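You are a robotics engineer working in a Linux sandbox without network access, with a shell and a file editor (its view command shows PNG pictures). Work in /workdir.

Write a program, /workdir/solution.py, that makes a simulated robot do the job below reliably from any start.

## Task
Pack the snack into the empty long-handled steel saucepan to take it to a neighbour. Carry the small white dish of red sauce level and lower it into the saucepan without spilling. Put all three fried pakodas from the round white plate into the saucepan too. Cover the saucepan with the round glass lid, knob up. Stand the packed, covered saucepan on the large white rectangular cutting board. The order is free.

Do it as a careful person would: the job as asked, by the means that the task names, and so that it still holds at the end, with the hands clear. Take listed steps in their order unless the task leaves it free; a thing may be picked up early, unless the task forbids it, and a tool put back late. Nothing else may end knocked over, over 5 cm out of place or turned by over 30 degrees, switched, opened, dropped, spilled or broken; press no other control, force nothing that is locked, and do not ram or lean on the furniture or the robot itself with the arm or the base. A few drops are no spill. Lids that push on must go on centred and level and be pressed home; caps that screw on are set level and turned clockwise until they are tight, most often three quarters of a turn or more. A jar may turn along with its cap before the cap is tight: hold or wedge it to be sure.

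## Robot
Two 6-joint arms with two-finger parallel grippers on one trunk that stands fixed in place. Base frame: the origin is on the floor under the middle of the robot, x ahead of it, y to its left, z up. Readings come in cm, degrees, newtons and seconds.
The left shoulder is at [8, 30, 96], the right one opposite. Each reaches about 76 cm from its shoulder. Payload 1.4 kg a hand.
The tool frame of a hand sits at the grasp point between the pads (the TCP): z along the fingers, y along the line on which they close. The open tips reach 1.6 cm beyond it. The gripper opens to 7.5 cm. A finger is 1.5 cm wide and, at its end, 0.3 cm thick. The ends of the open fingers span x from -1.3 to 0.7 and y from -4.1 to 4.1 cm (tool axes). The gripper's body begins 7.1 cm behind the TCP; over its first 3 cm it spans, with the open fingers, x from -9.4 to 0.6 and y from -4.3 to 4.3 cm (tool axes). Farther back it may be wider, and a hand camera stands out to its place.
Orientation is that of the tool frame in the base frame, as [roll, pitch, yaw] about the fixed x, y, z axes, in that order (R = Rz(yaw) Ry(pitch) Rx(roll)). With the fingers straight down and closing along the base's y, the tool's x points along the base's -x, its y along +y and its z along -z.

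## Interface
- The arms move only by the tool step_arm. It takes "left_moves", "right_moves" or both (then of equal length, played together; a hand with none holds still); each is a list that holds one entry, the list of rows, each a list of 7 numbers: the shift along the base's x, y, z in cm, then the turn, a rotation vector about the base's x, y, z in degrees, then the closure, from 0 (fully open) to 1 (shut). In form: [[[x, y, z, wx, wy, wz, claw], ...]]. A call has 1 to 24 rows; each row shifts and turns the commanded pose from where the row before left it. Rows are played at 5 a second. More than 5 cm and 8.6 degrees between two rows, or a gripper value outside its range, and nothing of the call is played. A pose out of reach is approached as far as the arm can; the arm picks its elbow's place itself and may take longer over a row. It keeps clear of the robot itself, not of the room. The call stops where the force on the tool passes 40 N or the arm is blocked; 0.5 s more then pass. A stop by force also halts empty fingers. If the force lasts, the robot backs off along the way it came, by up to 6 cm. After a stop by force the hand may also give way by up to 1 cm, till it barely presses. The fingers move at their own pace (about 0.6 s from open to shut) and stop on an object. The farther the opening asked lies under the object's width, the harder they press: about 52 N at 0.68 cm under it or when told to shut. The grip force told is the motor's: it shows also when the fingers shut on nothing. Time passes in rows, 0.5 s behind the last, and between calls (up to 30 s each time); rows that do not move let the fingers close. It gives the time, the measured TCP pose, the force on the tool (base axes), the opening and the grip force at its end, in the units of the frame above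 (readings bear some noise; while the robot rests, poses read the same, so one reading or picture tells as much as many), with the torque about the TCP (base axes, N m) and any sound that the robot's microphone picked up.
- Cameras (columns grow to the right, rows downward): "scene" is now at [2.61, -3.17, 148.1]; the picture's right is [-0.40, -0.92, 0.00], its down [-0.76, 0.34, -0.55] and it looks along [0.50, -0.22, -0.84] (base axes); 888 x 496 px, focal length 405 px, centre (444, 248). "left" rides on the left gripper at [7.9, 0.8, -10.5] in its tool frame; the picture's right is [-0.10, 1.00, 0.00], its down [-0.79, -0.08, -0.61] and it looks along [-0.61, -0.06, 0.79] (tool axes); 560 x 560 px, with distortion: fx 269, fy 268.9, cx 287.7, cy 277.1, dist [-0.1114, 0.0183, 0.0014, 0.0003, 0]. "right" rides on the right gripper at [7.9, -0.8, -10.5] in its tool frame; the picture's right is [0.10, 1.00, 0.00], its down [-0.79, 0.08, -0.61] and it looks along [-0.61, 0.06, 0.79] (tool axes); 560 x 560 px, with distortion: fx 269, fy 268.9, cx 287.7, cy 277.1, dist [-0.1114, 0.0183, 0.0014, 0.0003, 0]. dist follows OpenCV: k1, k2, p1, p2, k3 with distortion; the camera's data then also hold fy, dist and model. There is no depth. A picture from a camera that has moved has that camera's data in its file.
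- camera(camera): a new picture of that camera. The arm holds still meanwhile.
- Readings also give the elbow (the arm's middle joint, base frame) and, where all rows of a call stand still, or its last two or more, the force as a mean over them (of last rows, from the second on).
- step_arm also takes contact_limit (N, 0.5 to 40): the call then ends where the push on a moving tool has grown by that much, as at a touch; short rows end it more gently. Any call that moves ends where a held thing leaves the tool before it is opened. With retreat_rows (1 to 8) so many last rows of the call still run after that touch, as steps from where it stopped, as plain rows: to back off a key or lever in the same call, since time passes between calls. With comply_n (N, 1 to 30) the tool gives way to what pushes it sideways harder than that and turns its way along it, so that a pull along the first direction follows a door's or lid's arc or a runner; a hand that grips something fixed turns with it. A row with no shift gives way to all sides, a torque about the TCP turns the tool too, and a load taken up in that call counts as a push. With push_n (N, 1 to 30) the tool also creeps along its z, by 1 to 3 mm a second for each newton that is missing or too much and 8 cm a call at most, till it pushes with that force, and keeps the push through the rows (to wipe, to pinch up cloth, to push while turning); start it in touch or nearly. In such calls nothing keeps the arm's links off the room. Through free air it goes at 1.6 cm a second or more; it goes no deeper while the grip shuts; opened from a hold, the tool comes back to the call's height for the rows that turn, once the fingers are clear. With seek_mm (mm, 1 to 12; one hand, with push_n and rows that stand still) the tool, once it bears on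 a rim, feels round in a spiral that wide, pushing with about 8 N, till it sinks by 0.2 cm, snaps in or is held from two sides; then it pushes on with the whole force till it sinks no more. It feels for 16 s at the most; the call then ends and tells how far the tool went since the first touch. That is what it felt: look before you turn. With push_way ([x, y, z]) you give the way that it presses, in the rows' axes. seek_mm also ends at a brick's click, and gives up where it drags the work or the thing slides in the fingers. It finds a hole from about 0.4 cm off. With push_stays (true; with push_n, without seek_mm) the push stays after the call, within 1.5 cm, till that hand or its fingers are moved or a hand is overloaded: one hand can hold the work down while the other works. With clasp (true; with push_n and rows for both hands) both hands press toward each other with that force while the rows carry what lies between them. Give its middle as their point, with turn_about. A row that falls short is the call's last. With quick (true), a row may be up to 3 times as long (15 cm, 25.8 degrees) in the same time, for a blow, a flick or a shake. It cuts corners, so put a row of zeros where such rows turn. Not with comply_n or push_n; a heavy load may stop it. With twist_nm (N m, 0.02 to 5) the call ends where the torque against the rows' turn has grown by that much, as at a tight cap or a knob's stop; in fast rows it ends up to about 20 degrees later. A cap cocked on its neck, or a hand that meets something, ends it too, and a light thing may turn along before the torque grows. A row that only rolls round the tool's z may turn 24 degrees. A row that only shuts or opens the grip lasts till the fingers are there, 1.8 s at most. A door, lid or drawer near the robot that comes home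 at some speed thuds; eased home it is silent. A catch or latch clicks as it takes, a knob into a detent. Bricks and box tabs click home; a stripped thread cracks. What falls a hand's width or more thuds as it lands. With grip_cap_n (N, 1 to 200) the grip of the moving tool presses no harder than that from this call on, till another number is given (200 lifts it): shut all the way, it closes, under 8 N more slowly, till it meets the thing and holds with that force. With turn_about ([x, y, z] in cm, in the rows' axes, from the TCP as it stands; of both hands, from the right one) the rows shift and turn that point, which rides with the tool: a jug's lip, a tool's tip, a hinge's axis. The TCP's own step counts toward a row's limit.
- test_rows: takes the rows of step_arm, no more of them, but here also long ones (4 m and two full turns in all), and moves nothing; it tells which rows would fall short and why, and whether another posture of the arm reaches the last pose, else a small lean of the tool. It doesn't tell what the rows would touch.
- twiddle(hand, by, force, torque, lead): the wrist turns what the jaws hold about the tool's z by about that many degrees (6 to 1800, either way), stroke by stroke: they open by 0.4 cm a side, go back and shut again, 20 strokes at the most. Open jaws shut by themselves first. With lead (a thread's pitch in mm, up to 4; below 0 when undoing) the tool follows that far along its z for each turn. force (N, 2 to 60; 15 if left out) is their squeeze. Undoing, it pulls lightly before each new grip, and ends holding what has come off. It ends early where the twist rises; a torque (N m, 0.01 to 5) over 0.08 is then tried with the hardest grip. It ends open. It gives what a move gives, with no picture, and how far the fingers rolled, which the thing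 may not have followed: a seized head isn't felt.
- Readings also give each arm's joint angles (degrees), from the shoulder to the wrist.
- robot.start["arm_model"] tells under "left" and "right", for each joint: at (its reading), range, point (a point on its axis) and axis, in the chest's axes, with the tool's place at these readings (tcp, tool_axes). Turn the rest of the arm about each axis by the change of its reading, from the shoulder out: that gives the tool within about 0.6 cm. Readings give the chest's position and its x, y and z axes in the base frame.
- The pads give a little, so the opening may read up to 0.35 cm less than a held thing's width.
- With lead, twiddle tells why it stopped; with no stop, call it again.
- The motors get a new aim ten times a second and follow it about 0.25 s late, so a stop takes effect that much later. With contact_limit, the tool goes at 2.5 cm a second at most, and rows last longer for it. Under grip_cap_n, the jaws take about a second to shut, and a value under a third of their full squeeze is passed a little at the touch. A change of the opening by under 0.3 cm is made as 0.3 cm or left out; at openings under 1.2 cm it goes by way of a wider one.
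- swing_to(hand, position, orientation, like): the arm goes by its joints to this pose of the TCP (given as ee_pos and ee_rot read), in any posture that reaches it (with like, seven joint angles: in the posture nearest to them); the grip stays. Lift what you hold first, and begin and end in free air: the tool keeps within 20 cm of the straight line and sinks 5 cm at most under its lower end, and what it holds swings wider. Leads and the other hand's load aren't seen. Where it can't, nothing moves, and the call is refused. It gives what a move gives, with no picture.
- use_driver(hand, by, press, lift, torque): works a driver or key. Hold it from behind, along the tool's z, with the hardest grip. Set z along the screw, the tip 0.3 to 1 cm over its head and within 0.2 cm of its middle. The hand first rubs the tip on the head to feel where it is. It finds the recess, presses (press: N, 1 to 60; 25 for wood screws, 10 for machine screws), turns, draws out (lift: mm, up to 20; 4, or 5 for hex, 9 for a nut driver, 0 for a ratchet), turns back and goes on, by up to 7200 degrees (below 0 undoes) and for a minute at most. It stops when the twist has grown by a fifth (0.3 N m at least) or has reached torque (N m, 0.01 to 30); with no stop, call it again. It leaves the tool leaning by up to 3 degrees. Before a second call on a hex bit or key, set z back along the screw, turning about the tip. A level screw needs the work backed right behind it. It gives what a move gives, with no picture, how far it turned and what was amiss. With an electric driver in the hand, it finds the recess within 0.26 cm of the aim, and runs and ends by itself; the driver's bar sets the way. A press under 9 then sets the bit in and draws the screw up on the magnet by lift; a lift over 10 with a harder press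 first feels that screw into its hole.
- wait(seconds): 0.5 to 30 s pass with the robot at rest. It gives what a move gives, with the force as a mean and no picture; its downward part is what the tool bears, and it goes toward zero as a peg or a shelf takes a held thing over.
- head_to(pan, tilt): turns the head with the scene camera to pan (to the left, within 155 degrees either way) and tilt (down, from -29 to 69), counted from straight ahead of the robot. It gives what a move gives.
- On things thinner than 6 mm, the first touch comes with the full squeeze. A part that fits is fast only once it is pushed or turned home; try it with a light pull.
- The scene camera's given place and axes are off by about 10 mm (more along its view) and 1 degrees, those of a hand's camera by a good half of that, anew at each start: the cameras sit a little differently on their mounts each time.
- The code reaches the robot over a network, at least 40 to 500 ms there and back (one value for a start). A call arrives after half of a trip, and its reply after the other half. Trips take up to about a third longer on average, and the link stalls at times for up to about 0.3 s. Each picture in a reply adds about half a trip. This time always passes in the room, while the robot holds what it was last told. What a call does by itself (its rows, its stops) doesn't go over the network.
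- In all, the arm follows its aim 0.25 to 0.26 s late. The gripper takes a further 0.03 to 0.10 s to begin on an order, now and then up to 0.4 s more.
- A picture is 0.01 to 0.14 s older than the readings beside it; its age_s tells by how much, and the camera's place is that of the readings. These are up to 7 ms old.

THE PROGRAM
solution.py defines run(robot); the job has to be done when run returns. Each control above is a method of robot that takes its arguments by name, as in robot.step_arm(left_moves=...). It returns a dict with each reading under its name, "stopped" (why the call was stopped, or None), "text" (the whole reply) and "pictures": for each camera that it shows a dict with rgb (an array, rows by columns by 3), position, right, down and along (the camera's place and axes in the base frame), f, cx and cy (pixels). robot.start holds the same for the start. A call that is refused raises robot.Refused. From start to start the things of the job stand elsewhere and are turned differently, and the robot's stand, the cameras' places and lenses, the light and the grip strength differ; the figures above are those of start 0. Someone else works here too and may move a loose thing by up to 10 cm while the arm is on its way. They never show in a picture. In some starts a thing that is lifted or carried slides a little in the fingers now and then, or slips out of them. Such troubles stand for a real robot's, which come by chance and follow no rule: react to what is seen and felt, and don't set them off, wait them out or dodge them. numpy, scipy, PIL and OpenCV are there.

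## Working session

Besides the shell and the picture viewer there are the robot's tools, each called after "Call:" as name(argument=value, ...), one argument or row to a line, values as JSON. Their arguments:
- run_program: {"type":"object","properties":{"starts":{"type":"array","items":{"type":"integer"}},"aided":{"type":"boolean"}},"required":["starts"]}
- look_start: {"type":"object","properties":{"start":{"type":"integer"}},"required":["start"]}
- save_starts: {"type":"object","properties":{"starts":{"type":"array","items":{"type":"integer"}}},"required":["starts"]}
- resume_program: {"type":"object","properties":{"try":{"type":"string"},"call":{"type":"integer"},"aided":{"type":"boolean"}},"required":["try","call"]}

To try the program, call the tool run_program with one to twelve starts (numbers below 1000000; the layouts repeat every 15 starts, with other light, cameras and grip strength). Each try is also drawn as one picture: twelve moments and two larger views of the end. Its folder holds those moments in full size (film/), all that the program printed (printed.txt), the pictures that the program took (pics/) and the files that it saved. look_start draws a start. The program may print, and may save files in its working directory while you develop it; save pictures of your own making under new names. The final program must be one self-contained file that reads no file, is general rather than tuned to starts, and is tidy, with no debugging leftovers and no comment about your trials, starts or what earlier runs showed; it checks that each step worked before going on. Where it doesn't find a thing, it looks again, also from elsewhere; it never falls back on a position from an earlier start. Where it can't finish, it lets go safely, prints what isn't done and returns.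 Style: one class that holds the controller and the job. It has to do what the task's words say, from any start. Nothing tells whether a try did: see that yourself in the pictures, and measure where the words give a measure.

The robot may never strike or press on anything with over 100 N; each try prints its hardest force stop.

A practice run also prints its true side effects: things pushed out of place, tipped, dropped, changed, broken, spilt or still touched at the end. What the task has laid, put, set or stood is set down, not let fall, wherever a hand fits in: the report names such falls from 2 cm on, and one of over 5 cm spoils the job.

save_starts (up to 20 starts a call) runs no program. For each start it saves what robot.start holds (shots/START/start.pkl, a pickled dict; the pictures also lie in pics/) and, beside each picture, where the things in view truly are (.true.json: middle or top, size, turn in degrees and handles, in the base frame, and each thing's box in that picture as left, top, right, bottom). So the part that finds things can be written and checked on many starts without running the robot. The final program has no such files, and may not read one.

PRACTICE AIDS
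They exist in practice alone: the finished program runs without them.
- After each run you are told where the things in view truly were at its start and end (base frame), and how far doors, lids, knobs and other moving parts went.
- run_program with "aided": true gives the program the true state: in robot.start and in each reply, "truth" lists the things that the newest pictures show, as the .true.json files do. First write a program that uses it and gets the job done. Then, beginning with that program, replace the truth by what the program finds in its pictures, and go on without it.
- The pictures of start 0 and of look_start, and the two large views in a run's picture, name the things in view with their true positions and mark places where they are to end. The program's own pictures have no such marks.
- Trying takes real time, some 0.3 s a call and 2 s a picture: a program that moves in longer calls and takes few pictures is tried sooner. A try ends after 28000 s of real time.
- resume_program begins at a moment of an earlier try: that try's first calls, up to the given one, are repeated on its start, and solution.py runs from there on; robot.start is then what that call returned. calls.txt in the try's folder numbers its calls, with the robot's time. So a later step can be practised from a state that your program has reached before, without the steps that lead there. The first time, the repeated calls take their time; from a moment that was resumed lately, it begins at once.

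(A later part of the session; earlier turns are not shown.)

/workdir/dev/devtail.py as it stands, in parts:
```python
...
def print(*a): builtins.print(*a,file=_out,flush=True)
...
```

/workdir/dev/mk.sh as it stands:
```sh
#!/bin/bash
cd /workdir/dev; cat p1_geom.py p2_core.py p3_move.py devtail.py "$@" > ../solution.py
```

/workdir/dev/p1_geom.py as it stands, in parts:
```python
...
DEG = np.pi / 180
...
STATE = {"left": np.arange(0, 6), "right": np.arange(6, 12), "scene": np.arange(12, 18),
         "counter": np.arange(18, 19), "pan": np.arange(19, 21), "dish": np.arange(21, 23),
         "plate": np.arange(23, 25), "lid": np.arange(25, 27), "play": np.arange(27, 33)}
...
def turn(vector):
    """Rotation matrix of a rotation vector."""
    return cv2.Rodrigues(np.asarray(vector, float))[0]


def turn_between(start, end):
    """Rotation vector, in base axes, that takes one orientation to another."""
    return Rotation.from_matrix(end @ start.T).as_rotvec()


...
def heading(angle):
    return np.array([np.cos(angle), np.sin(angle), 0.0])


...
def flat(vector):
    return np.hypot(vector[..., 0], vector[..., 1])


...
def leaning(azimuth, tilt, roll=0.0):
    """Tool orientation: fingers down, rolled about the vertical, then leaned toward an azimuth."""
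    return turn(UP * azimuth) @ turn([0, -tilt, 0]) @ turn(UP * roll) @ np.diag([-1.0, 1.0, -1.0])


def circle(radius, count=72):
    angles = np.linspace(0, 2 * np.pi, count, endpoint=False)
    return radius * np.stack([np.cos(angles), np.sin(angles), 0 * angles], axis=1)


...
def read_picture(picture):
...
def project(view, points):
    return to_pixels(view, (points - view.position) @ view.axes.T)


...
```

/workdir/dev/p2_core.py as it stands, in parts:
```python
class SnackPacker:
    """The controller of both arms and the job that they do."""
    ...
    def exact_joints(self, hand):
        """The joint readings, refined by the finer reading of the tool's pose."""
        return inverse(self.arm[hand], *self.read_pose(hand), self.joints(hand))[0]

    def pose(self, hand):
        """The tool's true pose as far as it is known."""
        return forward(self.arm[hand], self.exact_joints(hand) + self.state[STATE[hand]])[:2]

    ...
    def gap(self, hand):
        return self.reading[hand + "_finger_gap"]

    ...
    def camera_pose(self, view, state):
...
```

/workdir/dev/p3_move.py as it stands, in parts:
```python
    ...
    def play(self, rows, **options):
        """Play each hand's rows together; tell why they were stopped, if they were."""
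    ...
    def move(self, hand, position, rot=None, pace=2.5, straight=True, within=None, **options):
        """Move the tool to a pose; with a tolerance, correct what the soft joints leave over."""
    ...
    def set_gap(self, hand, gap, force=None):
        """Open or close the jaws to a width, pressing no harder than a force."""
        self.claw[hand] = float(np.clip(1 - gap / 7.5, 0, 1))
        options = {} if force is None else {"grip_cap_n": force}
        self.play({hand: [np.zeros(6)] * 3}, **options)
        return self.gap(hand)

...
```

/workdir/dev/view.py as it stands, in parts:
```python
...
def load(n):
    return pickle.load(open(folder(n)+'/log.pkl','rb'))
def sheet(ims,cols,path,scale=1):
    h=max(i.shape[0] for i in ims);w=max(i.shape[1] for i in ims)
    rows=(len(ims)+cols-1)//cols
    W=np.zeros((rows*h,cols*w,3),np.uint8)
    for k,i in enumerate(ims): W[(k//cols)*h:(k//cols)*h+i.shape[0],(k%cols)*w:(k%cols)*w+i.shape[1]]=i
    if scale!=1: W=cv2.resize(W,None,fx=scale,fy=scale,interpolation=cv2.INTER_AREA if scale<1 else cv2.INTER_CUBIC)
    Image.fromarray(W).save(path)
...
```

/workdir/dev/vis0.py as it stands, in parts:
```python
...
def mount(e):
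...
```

View /workdir/pics/v.png

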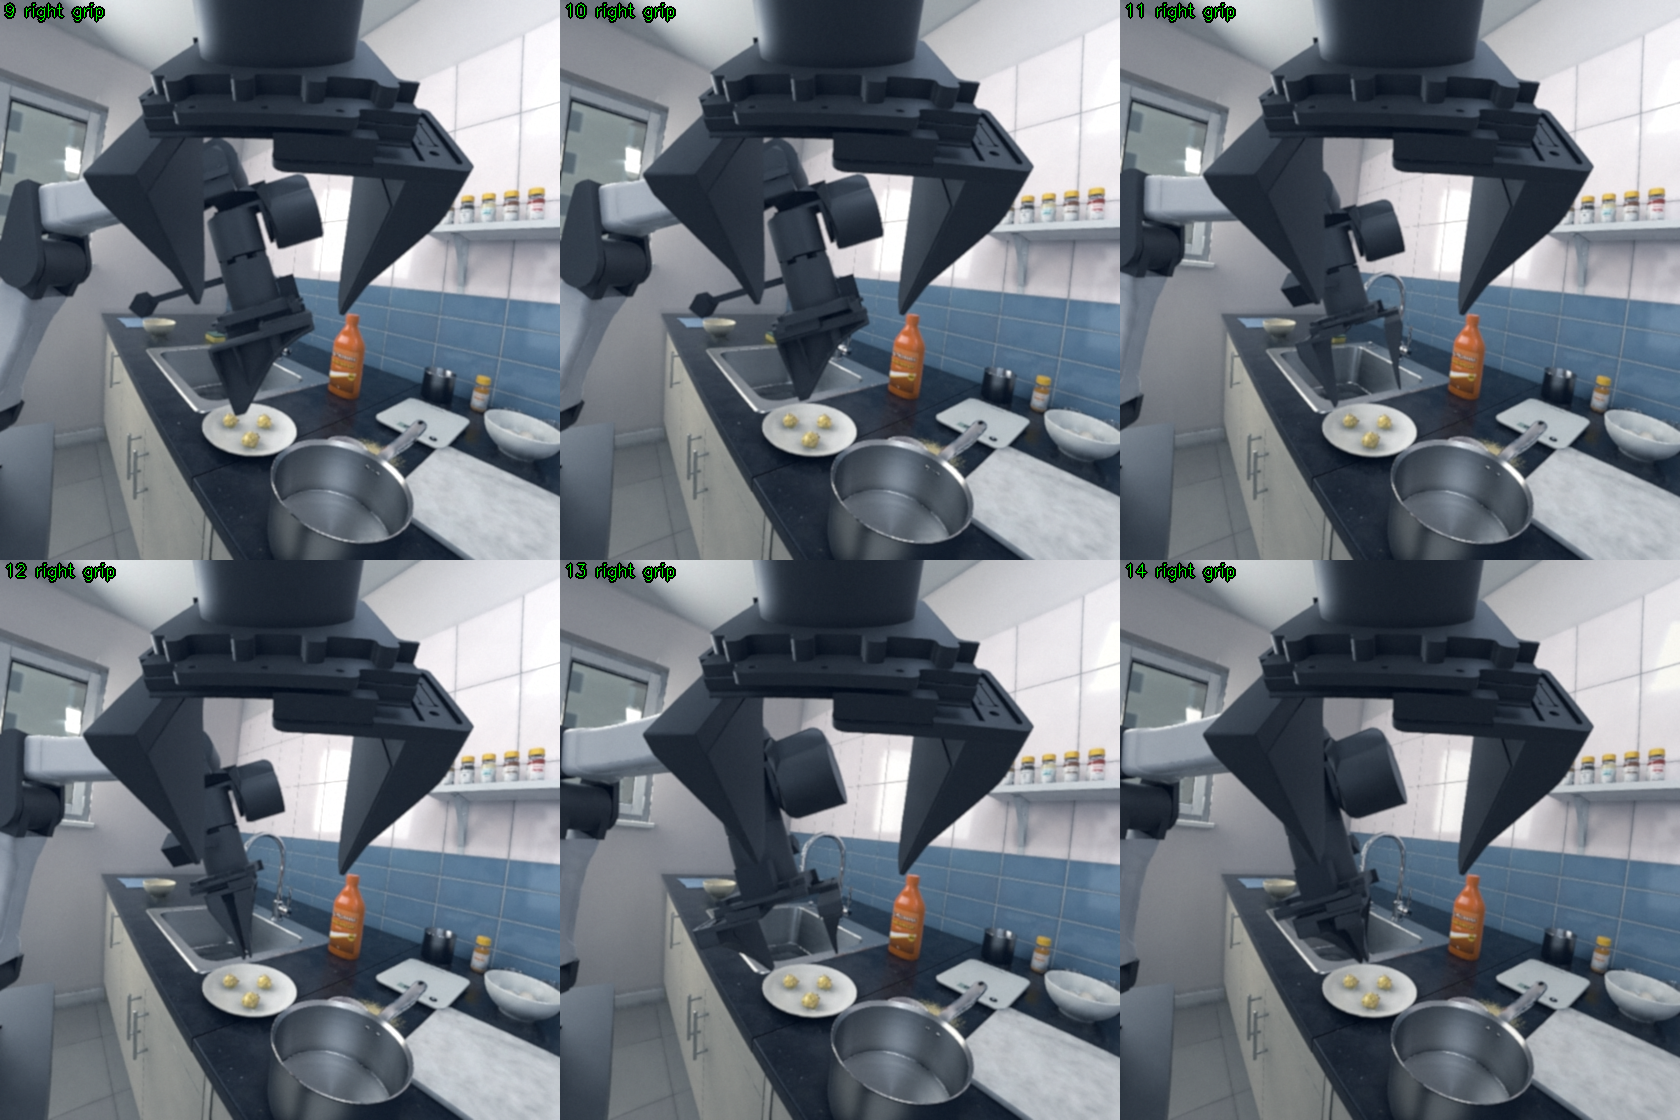

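```bash
cd /workdir; python3 -c "
import json
for t in json.load(open('shots/0/pics/000_scene.true.json'))['things']: print(t)
" 2>&1 | head -c 5000
```

```text
{'name': 'dip dish', 'centre': [62.0, 4.0, 88.5], 'size': [8.5, 8.3, 3.0], 'yaw': -90.0, 'tilt': 0, 'foot_top_z': [87.0, 90.0], 'box': [276, 181, 320, 217]}
{'name': 'saucepan', 'centre': [37.2, -6.0, 91.9], 'size': [34.4, 17.8, 9.7], 'yaw': 172.0, 'tilt': 0, 'foot_top_z': [87.0, 96.7], 'handles': [[26.3, -4.5, 95.5]], 'box': [320, 181, 426, 368]}
{'name': 'pakoda', 'centre': [49.0, 25.3, 88.9], 'size': [3.7, 3.2, 2.5], 'yaw': -90.0, 'tilt': 0, 'foot_top_z': [87.6, 90.1], 'box': [182, 283, 206, 304]}
{'name': 'pakoda', 'centre': [49.0, 17.3, 88.8], 'size': [3.8, 3.3, 2.3], 'yaw': -90.0, 'tilt': 0, 'foot_top_z': [87.6, 90.0], 'box': [229, 266, 254, 288]}
{'name': 'pakoda', 'centre': [55.5, 21.3, 88.9], 'size': [3.6, 3.1, 2.5], 'yaw': -90.0, 'tilt': 0, 'foot_top_z': [87.6, 90.1], 'box': [202, 248, 225, 266]}
{'name': 'saucepan lid', 'centre': [45.6, -46.4, 89.9], 'size': [18.0, 18.0, 5.8], 'yaw': -20.0, 'tilt': 0, 'foot_top_z': [87.0, 92.8], 'handles': [[45.6, -46.4, 92.2]], 'box': [546, 174, 606, 217]}
{'name': 'board', 'top': [72.0, -25.1, 88.1], 'size': [35.0, 23.4], 'yaw': -90.0}
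{'name': 'side plate', 'centre': [51.5, 21.3, 88.0], 'size': [20.0, 19.7, 2.0], 'yaw': -90.0, 'tilt': 0, 'foot_top_z': [87.0, 89.0], 'box': [155, 227, 273, 326]}
{'name': 'top drawer', 'centre': [60.2, -17.0, 75.2], 'handles': [[35.7, -17.0, 76.9]], 'moves': 'slides', 'axis': [-1.0, 0.0, 0.0], 'now': 0.0, 'shut_open': [0.0, 47.5], 'box': [299, 245, 560, 350]}
{'name': 'plastic board', 'centre': [72.0, -25.1, 87.5], 'size': [38.0, 26.0, 1.1], 'yaw': -90.0, 'tilt': 0, 'foot_top_z': [87.0, 88.1], 'box': [326, 80, 505, 187]}
{'name': 'second drawer', 'centre': [60.2, -17.0, 61.4], 'handles': [[35.7, -17.0, 63.1]], 'moves': 'slides', 'axis': [-1.0, 0.0, 0.0], 'now': 0.0, 'shut_open': [0.0, 47.5], 'box': [310, 251, 559, 370]}
```

```bash
cd /workdir/dev; cat > t_grip.py <<'EOF'
exec(open('p1_geom.py').read()); exec(open('p2_core.py').read()+open('p3_move.py').read())
import view as V
D=V.load(6);L=D['log']
class R: start=D['start']
b=SnackPacker(R);b.mount=D['mount']
ims=[]
for i in (9,10,11,12):
    e=L[i];b.reading=e['read'];b.state=e['state'].copy();b.state[STATE['play']]=0
    v=read_picture(e['pic']);v.camera='right';v.joints=b.exact_joints('right');v.position,v.axes=b.camera_pose(v,b.state)
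    tcp,tool=b.pose('left');g=b.gap('left')
    S=5
    im=cv2.resize(((v.rgb/255.)**0.55*255).astype(np.uint8),None,fx=S,fy=S,interpolation=cv2.INTER_CUBIC)
    def P(p): return tuple(int(x) for x in (project(v,tcp+tool@np.array(p,float))+.5)*S)
    if i<11:
        y=-g/2
        for x in range(-10,11,2): cv2.line(im,P([x,y,2]),P([x,y,-18]),(255,255,0) if x else (255,0,0),1)
        for z in range(2,-19,-2): cv2.line(im,P([-10,y,z]),P([10,y,z]),(255,255,0) if z else (255,0,0),1)
    else:
        for y in range(-8,9,2): cv2.line(im,P([0,y,2]),P([0,y,-18]),(255,255,0) if y else (255,0,0),1)
        for z in range(2,-19,-2): cv2.line(im,P([0,-8,z]),P([0,8,z]),(255,255,0) if z else (255,0,0),1)
    cv2.circle(im,P(b.mount['left'].position),5,(0,255,0),-1)
    c=P([0,0,-8]);im=im[max(c[1]-600,0):c[1]+600,max(c[0]-500,0):c[0]+600]
    ims.append(np.ascontiguousarray(im[::-1,::-1]))
V.sheet(ims,2,'/workdir/pics/v.png',0.8)
EOF
python3 t_grip.py
```

```text
(no output)
```

View /workdir/pics/v.png

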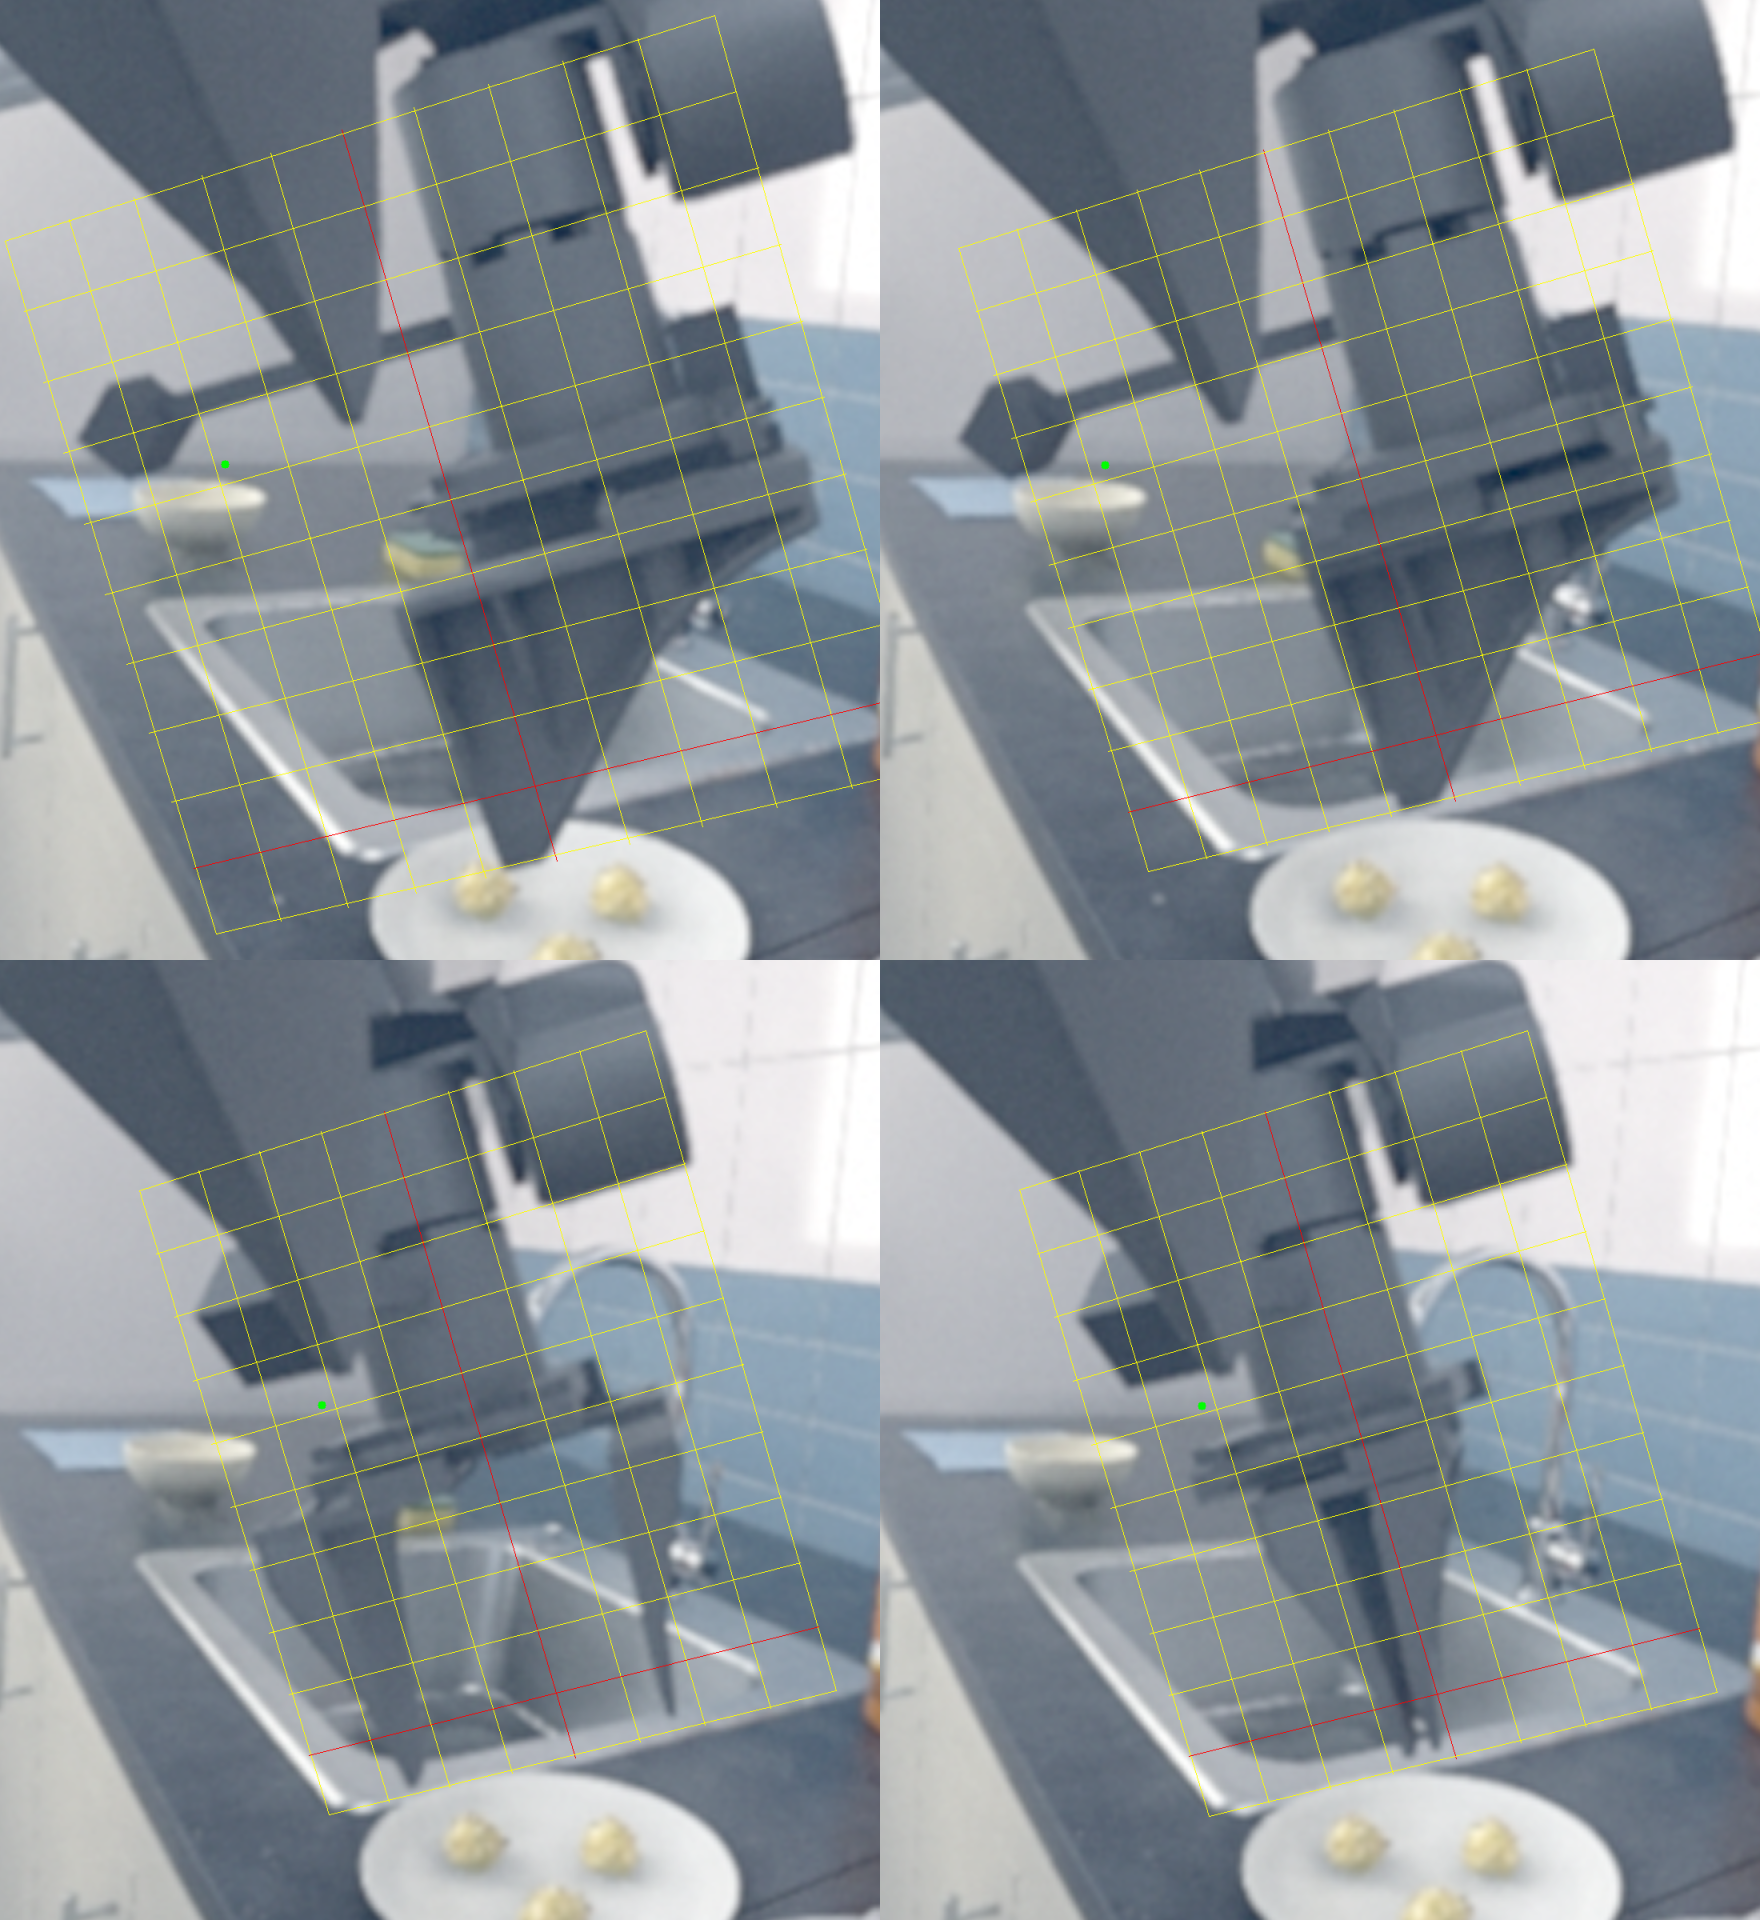

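```bash
cd /workdir/dev; cat > t_clear.py <<'EOF'
exec(open('p1_geom.py').read())
def hand_points(gap,side=1):
    pts=[]
    zs=np.arange(1.6,-6.6,-0.675)
    far=np.interp(-zs,[-1.6,0,2,4,5,6.5],[-0.9,-2.2,-3.8,-5.6,-9.4,-9.4]);th=np.interp(-zs,[-1.6,0,2,4,5,6.5],[.3,.7,1.2,1.9,2.2,2.5])
    for z,f,t in zip(zs,far,th):
        for x in np.linspace(0.7,f,int((0.7-f)/0.8)+2):
            tt=t if z<-4.9 else np.interp(x,[f,f/2],[min(t,.6),t])
            for s in(1,-1):
                pts+= [[x,s*(gap/2+tt),z],[x,s*gap/2,z]]
    for x in np.linspace(-9.4,.6,13):
        for y in np.linspace(-4.3,4.3,11): pts.append([x,y,-7.1])
    for x in np.arange(-1,8,.7): pts.append([x,0,-11.5])
    cam=np.array([[-0.10,1,0],[-0.79,-0.08,-0.61],[-0.61,-0.06,0.79]])
    for a in(-1.2,0,1.2):
        for b in(-1.2,0,1.2):
            for c in(0,-1.2,-2.4): pts.append(np.array([7.9,.8,-10.5])+np.array([a,b,c])@cam)
    return np.array(pts)*[1,side,1]
def clear(p,top=96.7):
    r=flat(p); return np.hypot(np.maximum(np.abs(r-8.45)-.45,0),np.maximum(p[...,2]-top,0)).min(-1)
np.set_printoptions(precision=1,suppress=True,linewidth=200)
if __name__=='__main__':
  P=hand_points(1.5)
  print('dish: best clearance by theta, for dish offset directions (0=ahead, 90= toward pinch side)')
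  for th in (-20,-10,0,10,20,25,30,35,40,45,50):
    rot=turn([-15*DEG,0,0])@leaning(0,th*DEG)
    pin=np.array([0,4.0,90.4-1.0]); corner=np.array([.7 if th>0 else -.9,0,1.6])
    tcp=pin-rot@corner+[-.3*np.sign(th),0,0]
    pts=tcp+P@rot.T
    print(th,np.array([clear(pts+3.0*heading(a*DEG)) for a in range(0,360,30)]),clear(pts))
  P=hand_points(4.2)
  for zt in (89.6,90.4):
   print('pakoda at r=5, direction 0..330 (0=ahead), tcp z',zt)
   for roll in (0,45,90):
    for th in (0,10,20,30,40,50):
        rot=leaning(0,th*DEG,roll*DEG); pts=P@rot.T+[0,0,zt]
        print(roll,th,np.array([clear(pts+4.5*heading(a*DEG)) for a in range(0,360,30)]),clear(pts).round(1))
EOF
python3 t_clear.py
```

```text
dish: best clearance by theta, for dish offset directions (0=ahead, 90= toward pinch side)
-20 [0. 0. 0. 0. 0. 0. 0. 0. 0. 0. 0. 0.] 0.0
-10 [0. 0. 0. 0. 0. 0. 0. 0. 0. 0. 0. 0.] 0.0
0 [0. 0. 0. 0. 0. 0. 0. 0. 0. 0. 0. 0.] 0.0
10 [0. 0. 0. 0. 0. 0. 0. 0. 0. 0. 0. 0.] 0.0
20 [0.  0.  0.  0.  0.  0.  0.  0.  0.  0.1 0.1 0. ] 0.0
25 [0. 0. 0. 0. 0. 0. 0. 0. 0. 0. 0. 0.] 0.0
30 [0. 0. 0. 0. 0. 0. 0. 0. 0. 0. 0. 0.] 0.0
35 [0. 0. 0. 0. 0. 0. 0. 0. 0. 0. 0. 0.] 0.0
40 [0. 0. 0. 0. 0. 0. 0. 0. 0. 0. 0. 0.] 0.0
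45 [0. 0. 0. 0. 0. 0. 0. 0. 0. 0. 0. 0.] 0.0
50 [0. 0. 0. 0. 0. 0. 0. 0. 0. 0. 0. 0.] 0.0
pakoda at r=5, direction 0..330 (0=ahead), tcp z 89.6
0 0 [0.  0.  0.  0.  0.  0.  1.1 0.  0.  0.  0.  0. ] 0.0
0 10 [0.  0.  0.  0.  0.  0.  0.2 0.  0.  0.  0.  0. ] 0.0
0 20 [0. 0. 0. 0. 0. 0. 0. 0. 0. 0. 0. 0.] 0.8
0 30 [0. 0. 0. 0. 0. 0. 0. 0. 0. 0. 0. 0.] 0.9
0 40 [0. 0. 0. 0. 0. 0. 0. 0. 0. 0. 0. 0.] 0.4
0 50 [0. 0. 0. 0. 0. 0. 0. 0. 0. 0. 0. 0.] 0.2
45 0 [0.  0.  0.  0.  0.  0.  0.  0.3 0.3 0.  0.  0. ] 0.0
45 10 [0.  0.  0.  0.  0.  0.  0.  0.  0.3 0.  0.  0. ] 0.0
45 20 [0. 0. 0. 0. 0. 0. 0. 0. 0. 0. 0. 0.] 0.0
45 30 [0.  0.  0.  0.  0.  0.  0.  0.  0.  0.  0.2 0. ] 0.0
45 40 [0.  0.  0.  0.  0.  0.  0.  0.  0.  0.  0.4 0. ] 0.0
45 50 [0. 0. 0. 0. 0. 0. 0. 0. 0. 0. 0. 0.] 0.0
90 0 [0.  0.  0.  0.  0.  0.  0.  0.  0.  1.1 0.  0. ] 0.0
90 10 [0.  0.  0.  0.  0.  0.  0.  0.  0.  0.3 0.1 0. ] 0.0
90 20 [0.  0.  0.  0.  0.  0.  0.  0.  0.  0.  0.9 0. ] 0.0
90 30 [0.  0.  0.  0.  0.  0.  0.  0.  0.  0.  0.5 0. ] 0.0
90 40 [0.  0.  0.  0.  0.  0.  0.  0.  0.  0.  0.1 0. ] 0.0
90 50 [0. 0. 0. 0. 0. 0. 0. 0. 0. 0. 0. 0.] 0.0
pakoda at r=5, direction 0..330 (0=ahead), tcp z 90.4
0 0 [0.  0.  0.  0.  0.  0.  1.1 0.  0.  0.  0.  0. ] 0.0
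0 10 [0.  0.  0.  0.  0.  0.  0.2 0.  0.  0.  0.  0. ] 0.1
0 20 [0. 0. 0. 0. 0. 0. 0. 0. 0. 0. 0. 0.] 1.5
0 30 [0. 0. 0. 0. 0. 0. 0. 0. 0. 0. 0. 0.] 1.6
0 40 [0. 0. 0. 0. 0. 0. 0. 0. 0. 0. 0. 0.] 1.0
0 50 [0. 0. 0. 0. 0. 0. 0. 0. 0. 0. 0. 0.] 0.7
45 0 [0.  0.  0.  0.  0.  0.  0.  0.4 0.4 0.  0.  0. ] 0.0
45 10 [0.  0.  0.  0.  0.  0.  0.  0.  0.4 0.  0.  0. ] 0.0
45 20 [0. 0. 0. 0. 0. 0. 0. 0. 0. 0. 0. 0.] 0.0
45 30 [0.  0.  0.  0.  0.  0.  0.  0.  0.  0.  0.3 0. ] 0.0
45 40 [0.  0.  0.  0.  0.  0.  0.  0.  0.  0.  0.4 0. ] 0.0
45 50 [0.  0.  0.  0.  0.  0.  0.  0.  0.  0.  0.2 0. ] 0.0
90 0 [0.  0.  0.  0.  0.  0.  0.  0.  0.  1.1 0.  0. ] 0.0
90 10 [0.  0.  0.  0.  0.  0.  0.  0.  0.  0.3 0.1 0. ] 0.0
90 20 [0.  0.  0.  0.  0.  0.  0.  0.  0.  0.  0.9 0. ] 0.0
90 30 [0.  0.  0.  0.  0.  0.  0.  0.  0.  0.  0.5 0.1] 0.0
90 40 [0.  0.  0.  0.  0.  0.  0.  0.  0.  0.  0.1 0. ] 0.0
90 50 [0. 0. 0. 0. 0. 0. 0. 0. 0. 0. 0. 0.] 0.0
```

```bash
cd /workdir/dev; cat > e4.py <<'EOF'
def main(b):
    R='right';Y=-25
    def probe(p,rot,d,t):
        b.move(R,np.array(p,float),rot,within=.25)
        st=b.play({R:[np.r_[np.array(d)/12,0,0,0]]*12},contact_limit=10)
        print(t,'stop',bool(st),b.pose(R)[0],turn_between(rot,b.pose(R)[1])/DEG,b.reading[R+'_contact_force'])
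        b.move(R,np.array(p,float),rot)
    b.set_gap(R,0)
    b.move(R,np.array([30,Y,93.]),leaning(0,0))
    probe([43,Y,92],leaning(0,0),[0,0,-6],'top')
    b.move(R,np.array([30,Y,93.]),leaning(0,0))
    for z in (88,87,86,85,84,83,82,81,80.2):
        probe([31 if z>83.5 else 25,Y,z],leaning(0,0),[12,0,0],f'roll0 z{z}')
    b.move(R,np.array([28,Y,92.]),leaning(0,0,90*DEG))
    for z in (88,86,84,83,82,81,80.2):
        probe([30,Y,z],leaning(0,0,90*DEG),[10,0,0],f'roll90 z{z}')
    b.move(R,np.array([30,Y,97.]),leaning(0,0))
    b.move(R,np.array([55,Y,100.]),leaning(0,45*DEG),straight=False)
    for th in (45,55,65,75):
        probe([57,Y,97],leaning(0,th*DEG),[0,0,-10],f'cam {th}')
EOF
./mk.sh e4.py
```

```text
(no output)
```

Call:
run_program(
  starts=[0],
  aided=true,
)

```text
start 0: the program ran to its end; ended at 178 s after 91 calls; force stops 0; side effects: none; picture: runs/007_start0/film.png
truly, at the start (base frame, cm): dip dish middle [62.0, 4.0, 88.5], turned -90.0 degrees; saucepan middle [37.2, -6.0, 91.9], turned 172.0 degrees; pakoda middle [49.0, 25.3, 88.9], turned -90.0 degrees; pakoda middle [49.0, 17.3, 88.8], turned -90.0 degrees; pakoda middle [55.5, 21.3, 88.9], turned -90.0 degrees; saucepan lid middle [45.6, -46.4, 89.9], turned -20.0 degrees; board top [72.0, -25.1, 88.1], turned -90.0 degrees; side plate middle [51.5, 21.3, 88.0], turned -90.0 degrees; top drawer middle [60.2, -17.0, 75.2], slid to 0.0 (shut 0.0, open 47.5); plastic board middle [72.0, -25.1, 87.5], turned -90.0 degrees; second drawer middle [60.2, -17.0, 61.4], slid to 0.0 (shut 0.0, open 47.5)
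truly, at the end (base frame, cm): dip dish middle [62.0, 4.0, 88.5], turned -90.0 degrees; saucepan middle [37.3, -6.0, 91.9], turned 173.0 degrees; pakoda middle [49.0, 25.3, 88.9], turned -90.0 degrees; pakoda middle [49.0, 17.3, 88.8], turned -90.0 degrees; pakoda middle [55.5, 21.3, 88.9], turned -90.0 degrees; saucepan lid middle [45.6, -46.4, 89.9], turned -20.0 degrees; board top [72.2, -25.1, 88.1], turned -90.0 degrees; plastic board middle [72.2, -25.1, 87.5], turned -90.0 degrees; top drawer middle [60.2, -17.0, 75.2], slid to 0.0 (shut 0.0, open 47.5); side plate middle [51.5, 21.3, 88.0], turned -90.0 degrees; kitchen scale tare button middle [83.4, -4.4, 88.9], slid to -0.0 (shut 0.0, open 0.2); second drawer middle [60.2, -17.0, 61.4], slid to 0.0 (shut 0.0, open 47.5); egg middle [96.5, -17.4, 89.8], turned 150.0 degrees; batter bowl middle [83.0, -56.0, 91.1], turned -90.0 degrees; egg bowl middle [98.0, -18.5, 90.4], turned -90.0 degrees; egg middle [99.2, -20.4, 89.7], turned -29.0 degrees
truly, parts that move: top drawer slides from 0 (shut) to 475 (open) mm: 0 at the start, 0 to 0 on the way, 0 at the end; second drawer slides from 0 (shut) to 475 (open) mm: 0 at the start, 0 to 0 on the way, 0 at the end; third drawer slides from 0 (shut) to 475 (open) mm: 0 at the start, 0 to 0 on the way, 0 at the end; kitchen scale tare button slides from 0 (shut) to 2 (open) mm: -0 at the start, -0 to -0 on the way, -0 at the end
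```

```bash
cd /workdir; cat runs/007*/out.txt
```

```text
   STOP 5 stopped in row 11 (right hand): the force on the tool changed by as much as was asked; the commanded pose now lies on the row's line, as far along as the tool got
top stop True [ 42.95 -25.05  88.57] [-0.2  0.4  0.1] [-6.5, -1.4, -0.1]
   STOP 11 stopped in row 8 (right hand): the force on the tool changed by as much as was asked; the commanded pose now lies on the row's line, as far along as the tool got
roll0 z88 stop True [ 35.07 -24.84  88.1 ] [-0.21  6.    0.11] [2.4, 0.2, 0.7]
   STOP 15 stopped in row 7 (right hand): the force on the tool changed by as much as was asked; the commanded pose now lies on the row's line, as far along as the tool got
roll0 z87 stop True [ 33.57 -24.79  86.91] [-0.71  7.2   0.24] [1.8, -0.1, 0.7]
   STOP 19 stopped in row 5 (right hand): the force on the tool changed by as much as was asked; the commanded pose now lies on the row's line, as far along as the tool got
roll0 z86 stop True [ 32.79 -24.92  86.07] [-0.2   4.6   0.11] [2.4, 0.7, 0.3]
   STOP 22 stopped in row 4 (right hand): the force on the tool changed by as much as was asked; the commanded pose now lies on the row's line, as far along as the tool got
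roll0 z85 stop True [ 31.94 -25.01  85.21] [-0.61  3.1   0.22] [2.7, 0.0, -0.7]
   STOP 26 stopped in row 3 (right hand): the force on the tool changed by as much as was asked; the commanded pose now lies on the row's line, as far along as the tool got
roll0 z84 stop True [ 30.66 -25.14  84.24] [-0.7   3.9  -0.08] [1.7, -0.3, 0.6]
   STOP 30 stopped in row 7 (right hand): the force on the tool changed by as much as was asked; the commanded pose now lies on the row's line, as far along as the tool got
roll0 z83 stop True [ 29.3  -24.86  83.37] [-0.12  3.3   0.6 ] [2.9, 1.7, 0.6]
   STOP 35 stopped in row 4 (right hand): the force on the tool changed by as much as was asked; the commanded pose now lies on the row's line, as far along as the tool got
roll0 z82 stop True [ 26.25 -25.05  82.31] [-0.22  2.2   0.8 ] [1.9, 0.1, 0.6]
   STOP 38 stopped in row 4 (right hand): the force on the tool changed by as much as was asked; the commanded pose now lies on the row's line, as far along as the tool got
roll0 z81 stop True [ 26.01 -24.94  81.32] [-0.41  2.5   0.41] [1.6, 1.2, -0.3]
   STOP 42 stopped in row 3 (right hand): the force on the tool changed by as much as was asked; the commanded pose now lies on the row's line, as far along as the tool got
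roll0 z80.2 stop True [ 25.99 -24.94  79.93] [-0.3  1.   0. ] [2.5, 0.6, -1.5]
   STOP 47 stopped in row 11 (right hand): the force on the tool changed by as much as was asked; the commanded pose now lies on the row's line, as far along as the tool got
roll90 z88 stop True [ 35.58 -24.85  87.48] [0.3  4.4  0.01] [1.8, 0.5, -0.3]
   STOP 51 stopped in row 10 (right hand): the force on the tool changed by as much as was asked; the commanded pose now lies on the row's line, as far along as the tool got
roll90 z86 stop True [ 35.   -24.94  85.68] [-0.21  3.8   0.29] [1.3, 1.5, -0.3]
   STOP 56 stopped in row 9 (right hand): the force on the tool changed by as much as was asked; the commanded pose now lies on the row's line, as far along as the tool got
roll90 z84 stop True [ 34.01 -24.86  84.03] [-0.62  5.    0.47] [2.7, 1.1, 0.3]
   STOP 60 stopped in row 8 (right hand): the force on the tool changed by as much as was asked; the commanded pose now lies on the row's line, as far along as the tool got
roll90 z83 stop True [ 33.57 -24.8   82.88] [-0.33  3.5   0.89] [2.4, 1.2, -0.4]
   STOP 64 stopped in row 7 (right hand): the force on the tool changed by as much as was asked; the commanded pose now lies on the row's line, as far along as the tool got
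roll90 z82 stop True [ 33.27 -25.09  81.89] [-0.51  1.6   0.39] [2.5, 0.4, -0.5]
   STOP 69 stopped in row 7 (right hand): the force on the tool changed by as much as was asked; the commanded pose now lies on the row's line, as far along as the tool got
roll90 z81 stop True [ 33.03 -25.02  81.07] [0.1 2.7 0. ] [1.9, 0.1, 1.1]
   STOP 73 stopped in row 5 (right hand): the force on the tool changed by as much as was asked; the commanded pose now lies on the row's line, as far along as the tool got
roll90 z80.2 stop True [ 31.86 -25.16  80.24] [-0.73  2.49  1.28] [1.5, 0.6, 0.6]
   STOP 78 stopped in row 12 (right hand): the force on the tool changed by as much as was asked; the commanded pose now lies on the row's line, as far along as the tool got
cam 45 stop True [ 57.49 -24.97  89.46] [ 0.2  -1.2  -0.39] [-1.1, 0.1, 0.1]
cam 55 stop False [ 57.38 -25.08  89.18] [ 0.27 -2.6  -0.08] [-2.0, -0.6, 5.1]
   STOP 86 stopped in row 9 (right hand): the force on the tool changed by as much as was asked; the commanded pose now lies on the row's line, as far along as the tool got
cam 65 stop True [ 57.08 -24.97  91.91] [ 0.24 -1.8  -0.05] [0.8, -0.8, 0.6]
   STOP 90 stopped in row 6 (right hand): the force on the tool changed by as much as was asked; the commanded pose now lies on the row's line, as far along as the tool got
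cam 75 stop True [ 56.96 -24.95  94.5 ] [ 0.05 -1.4  -0.01] [-1.6, -1.3, -0.7]
```

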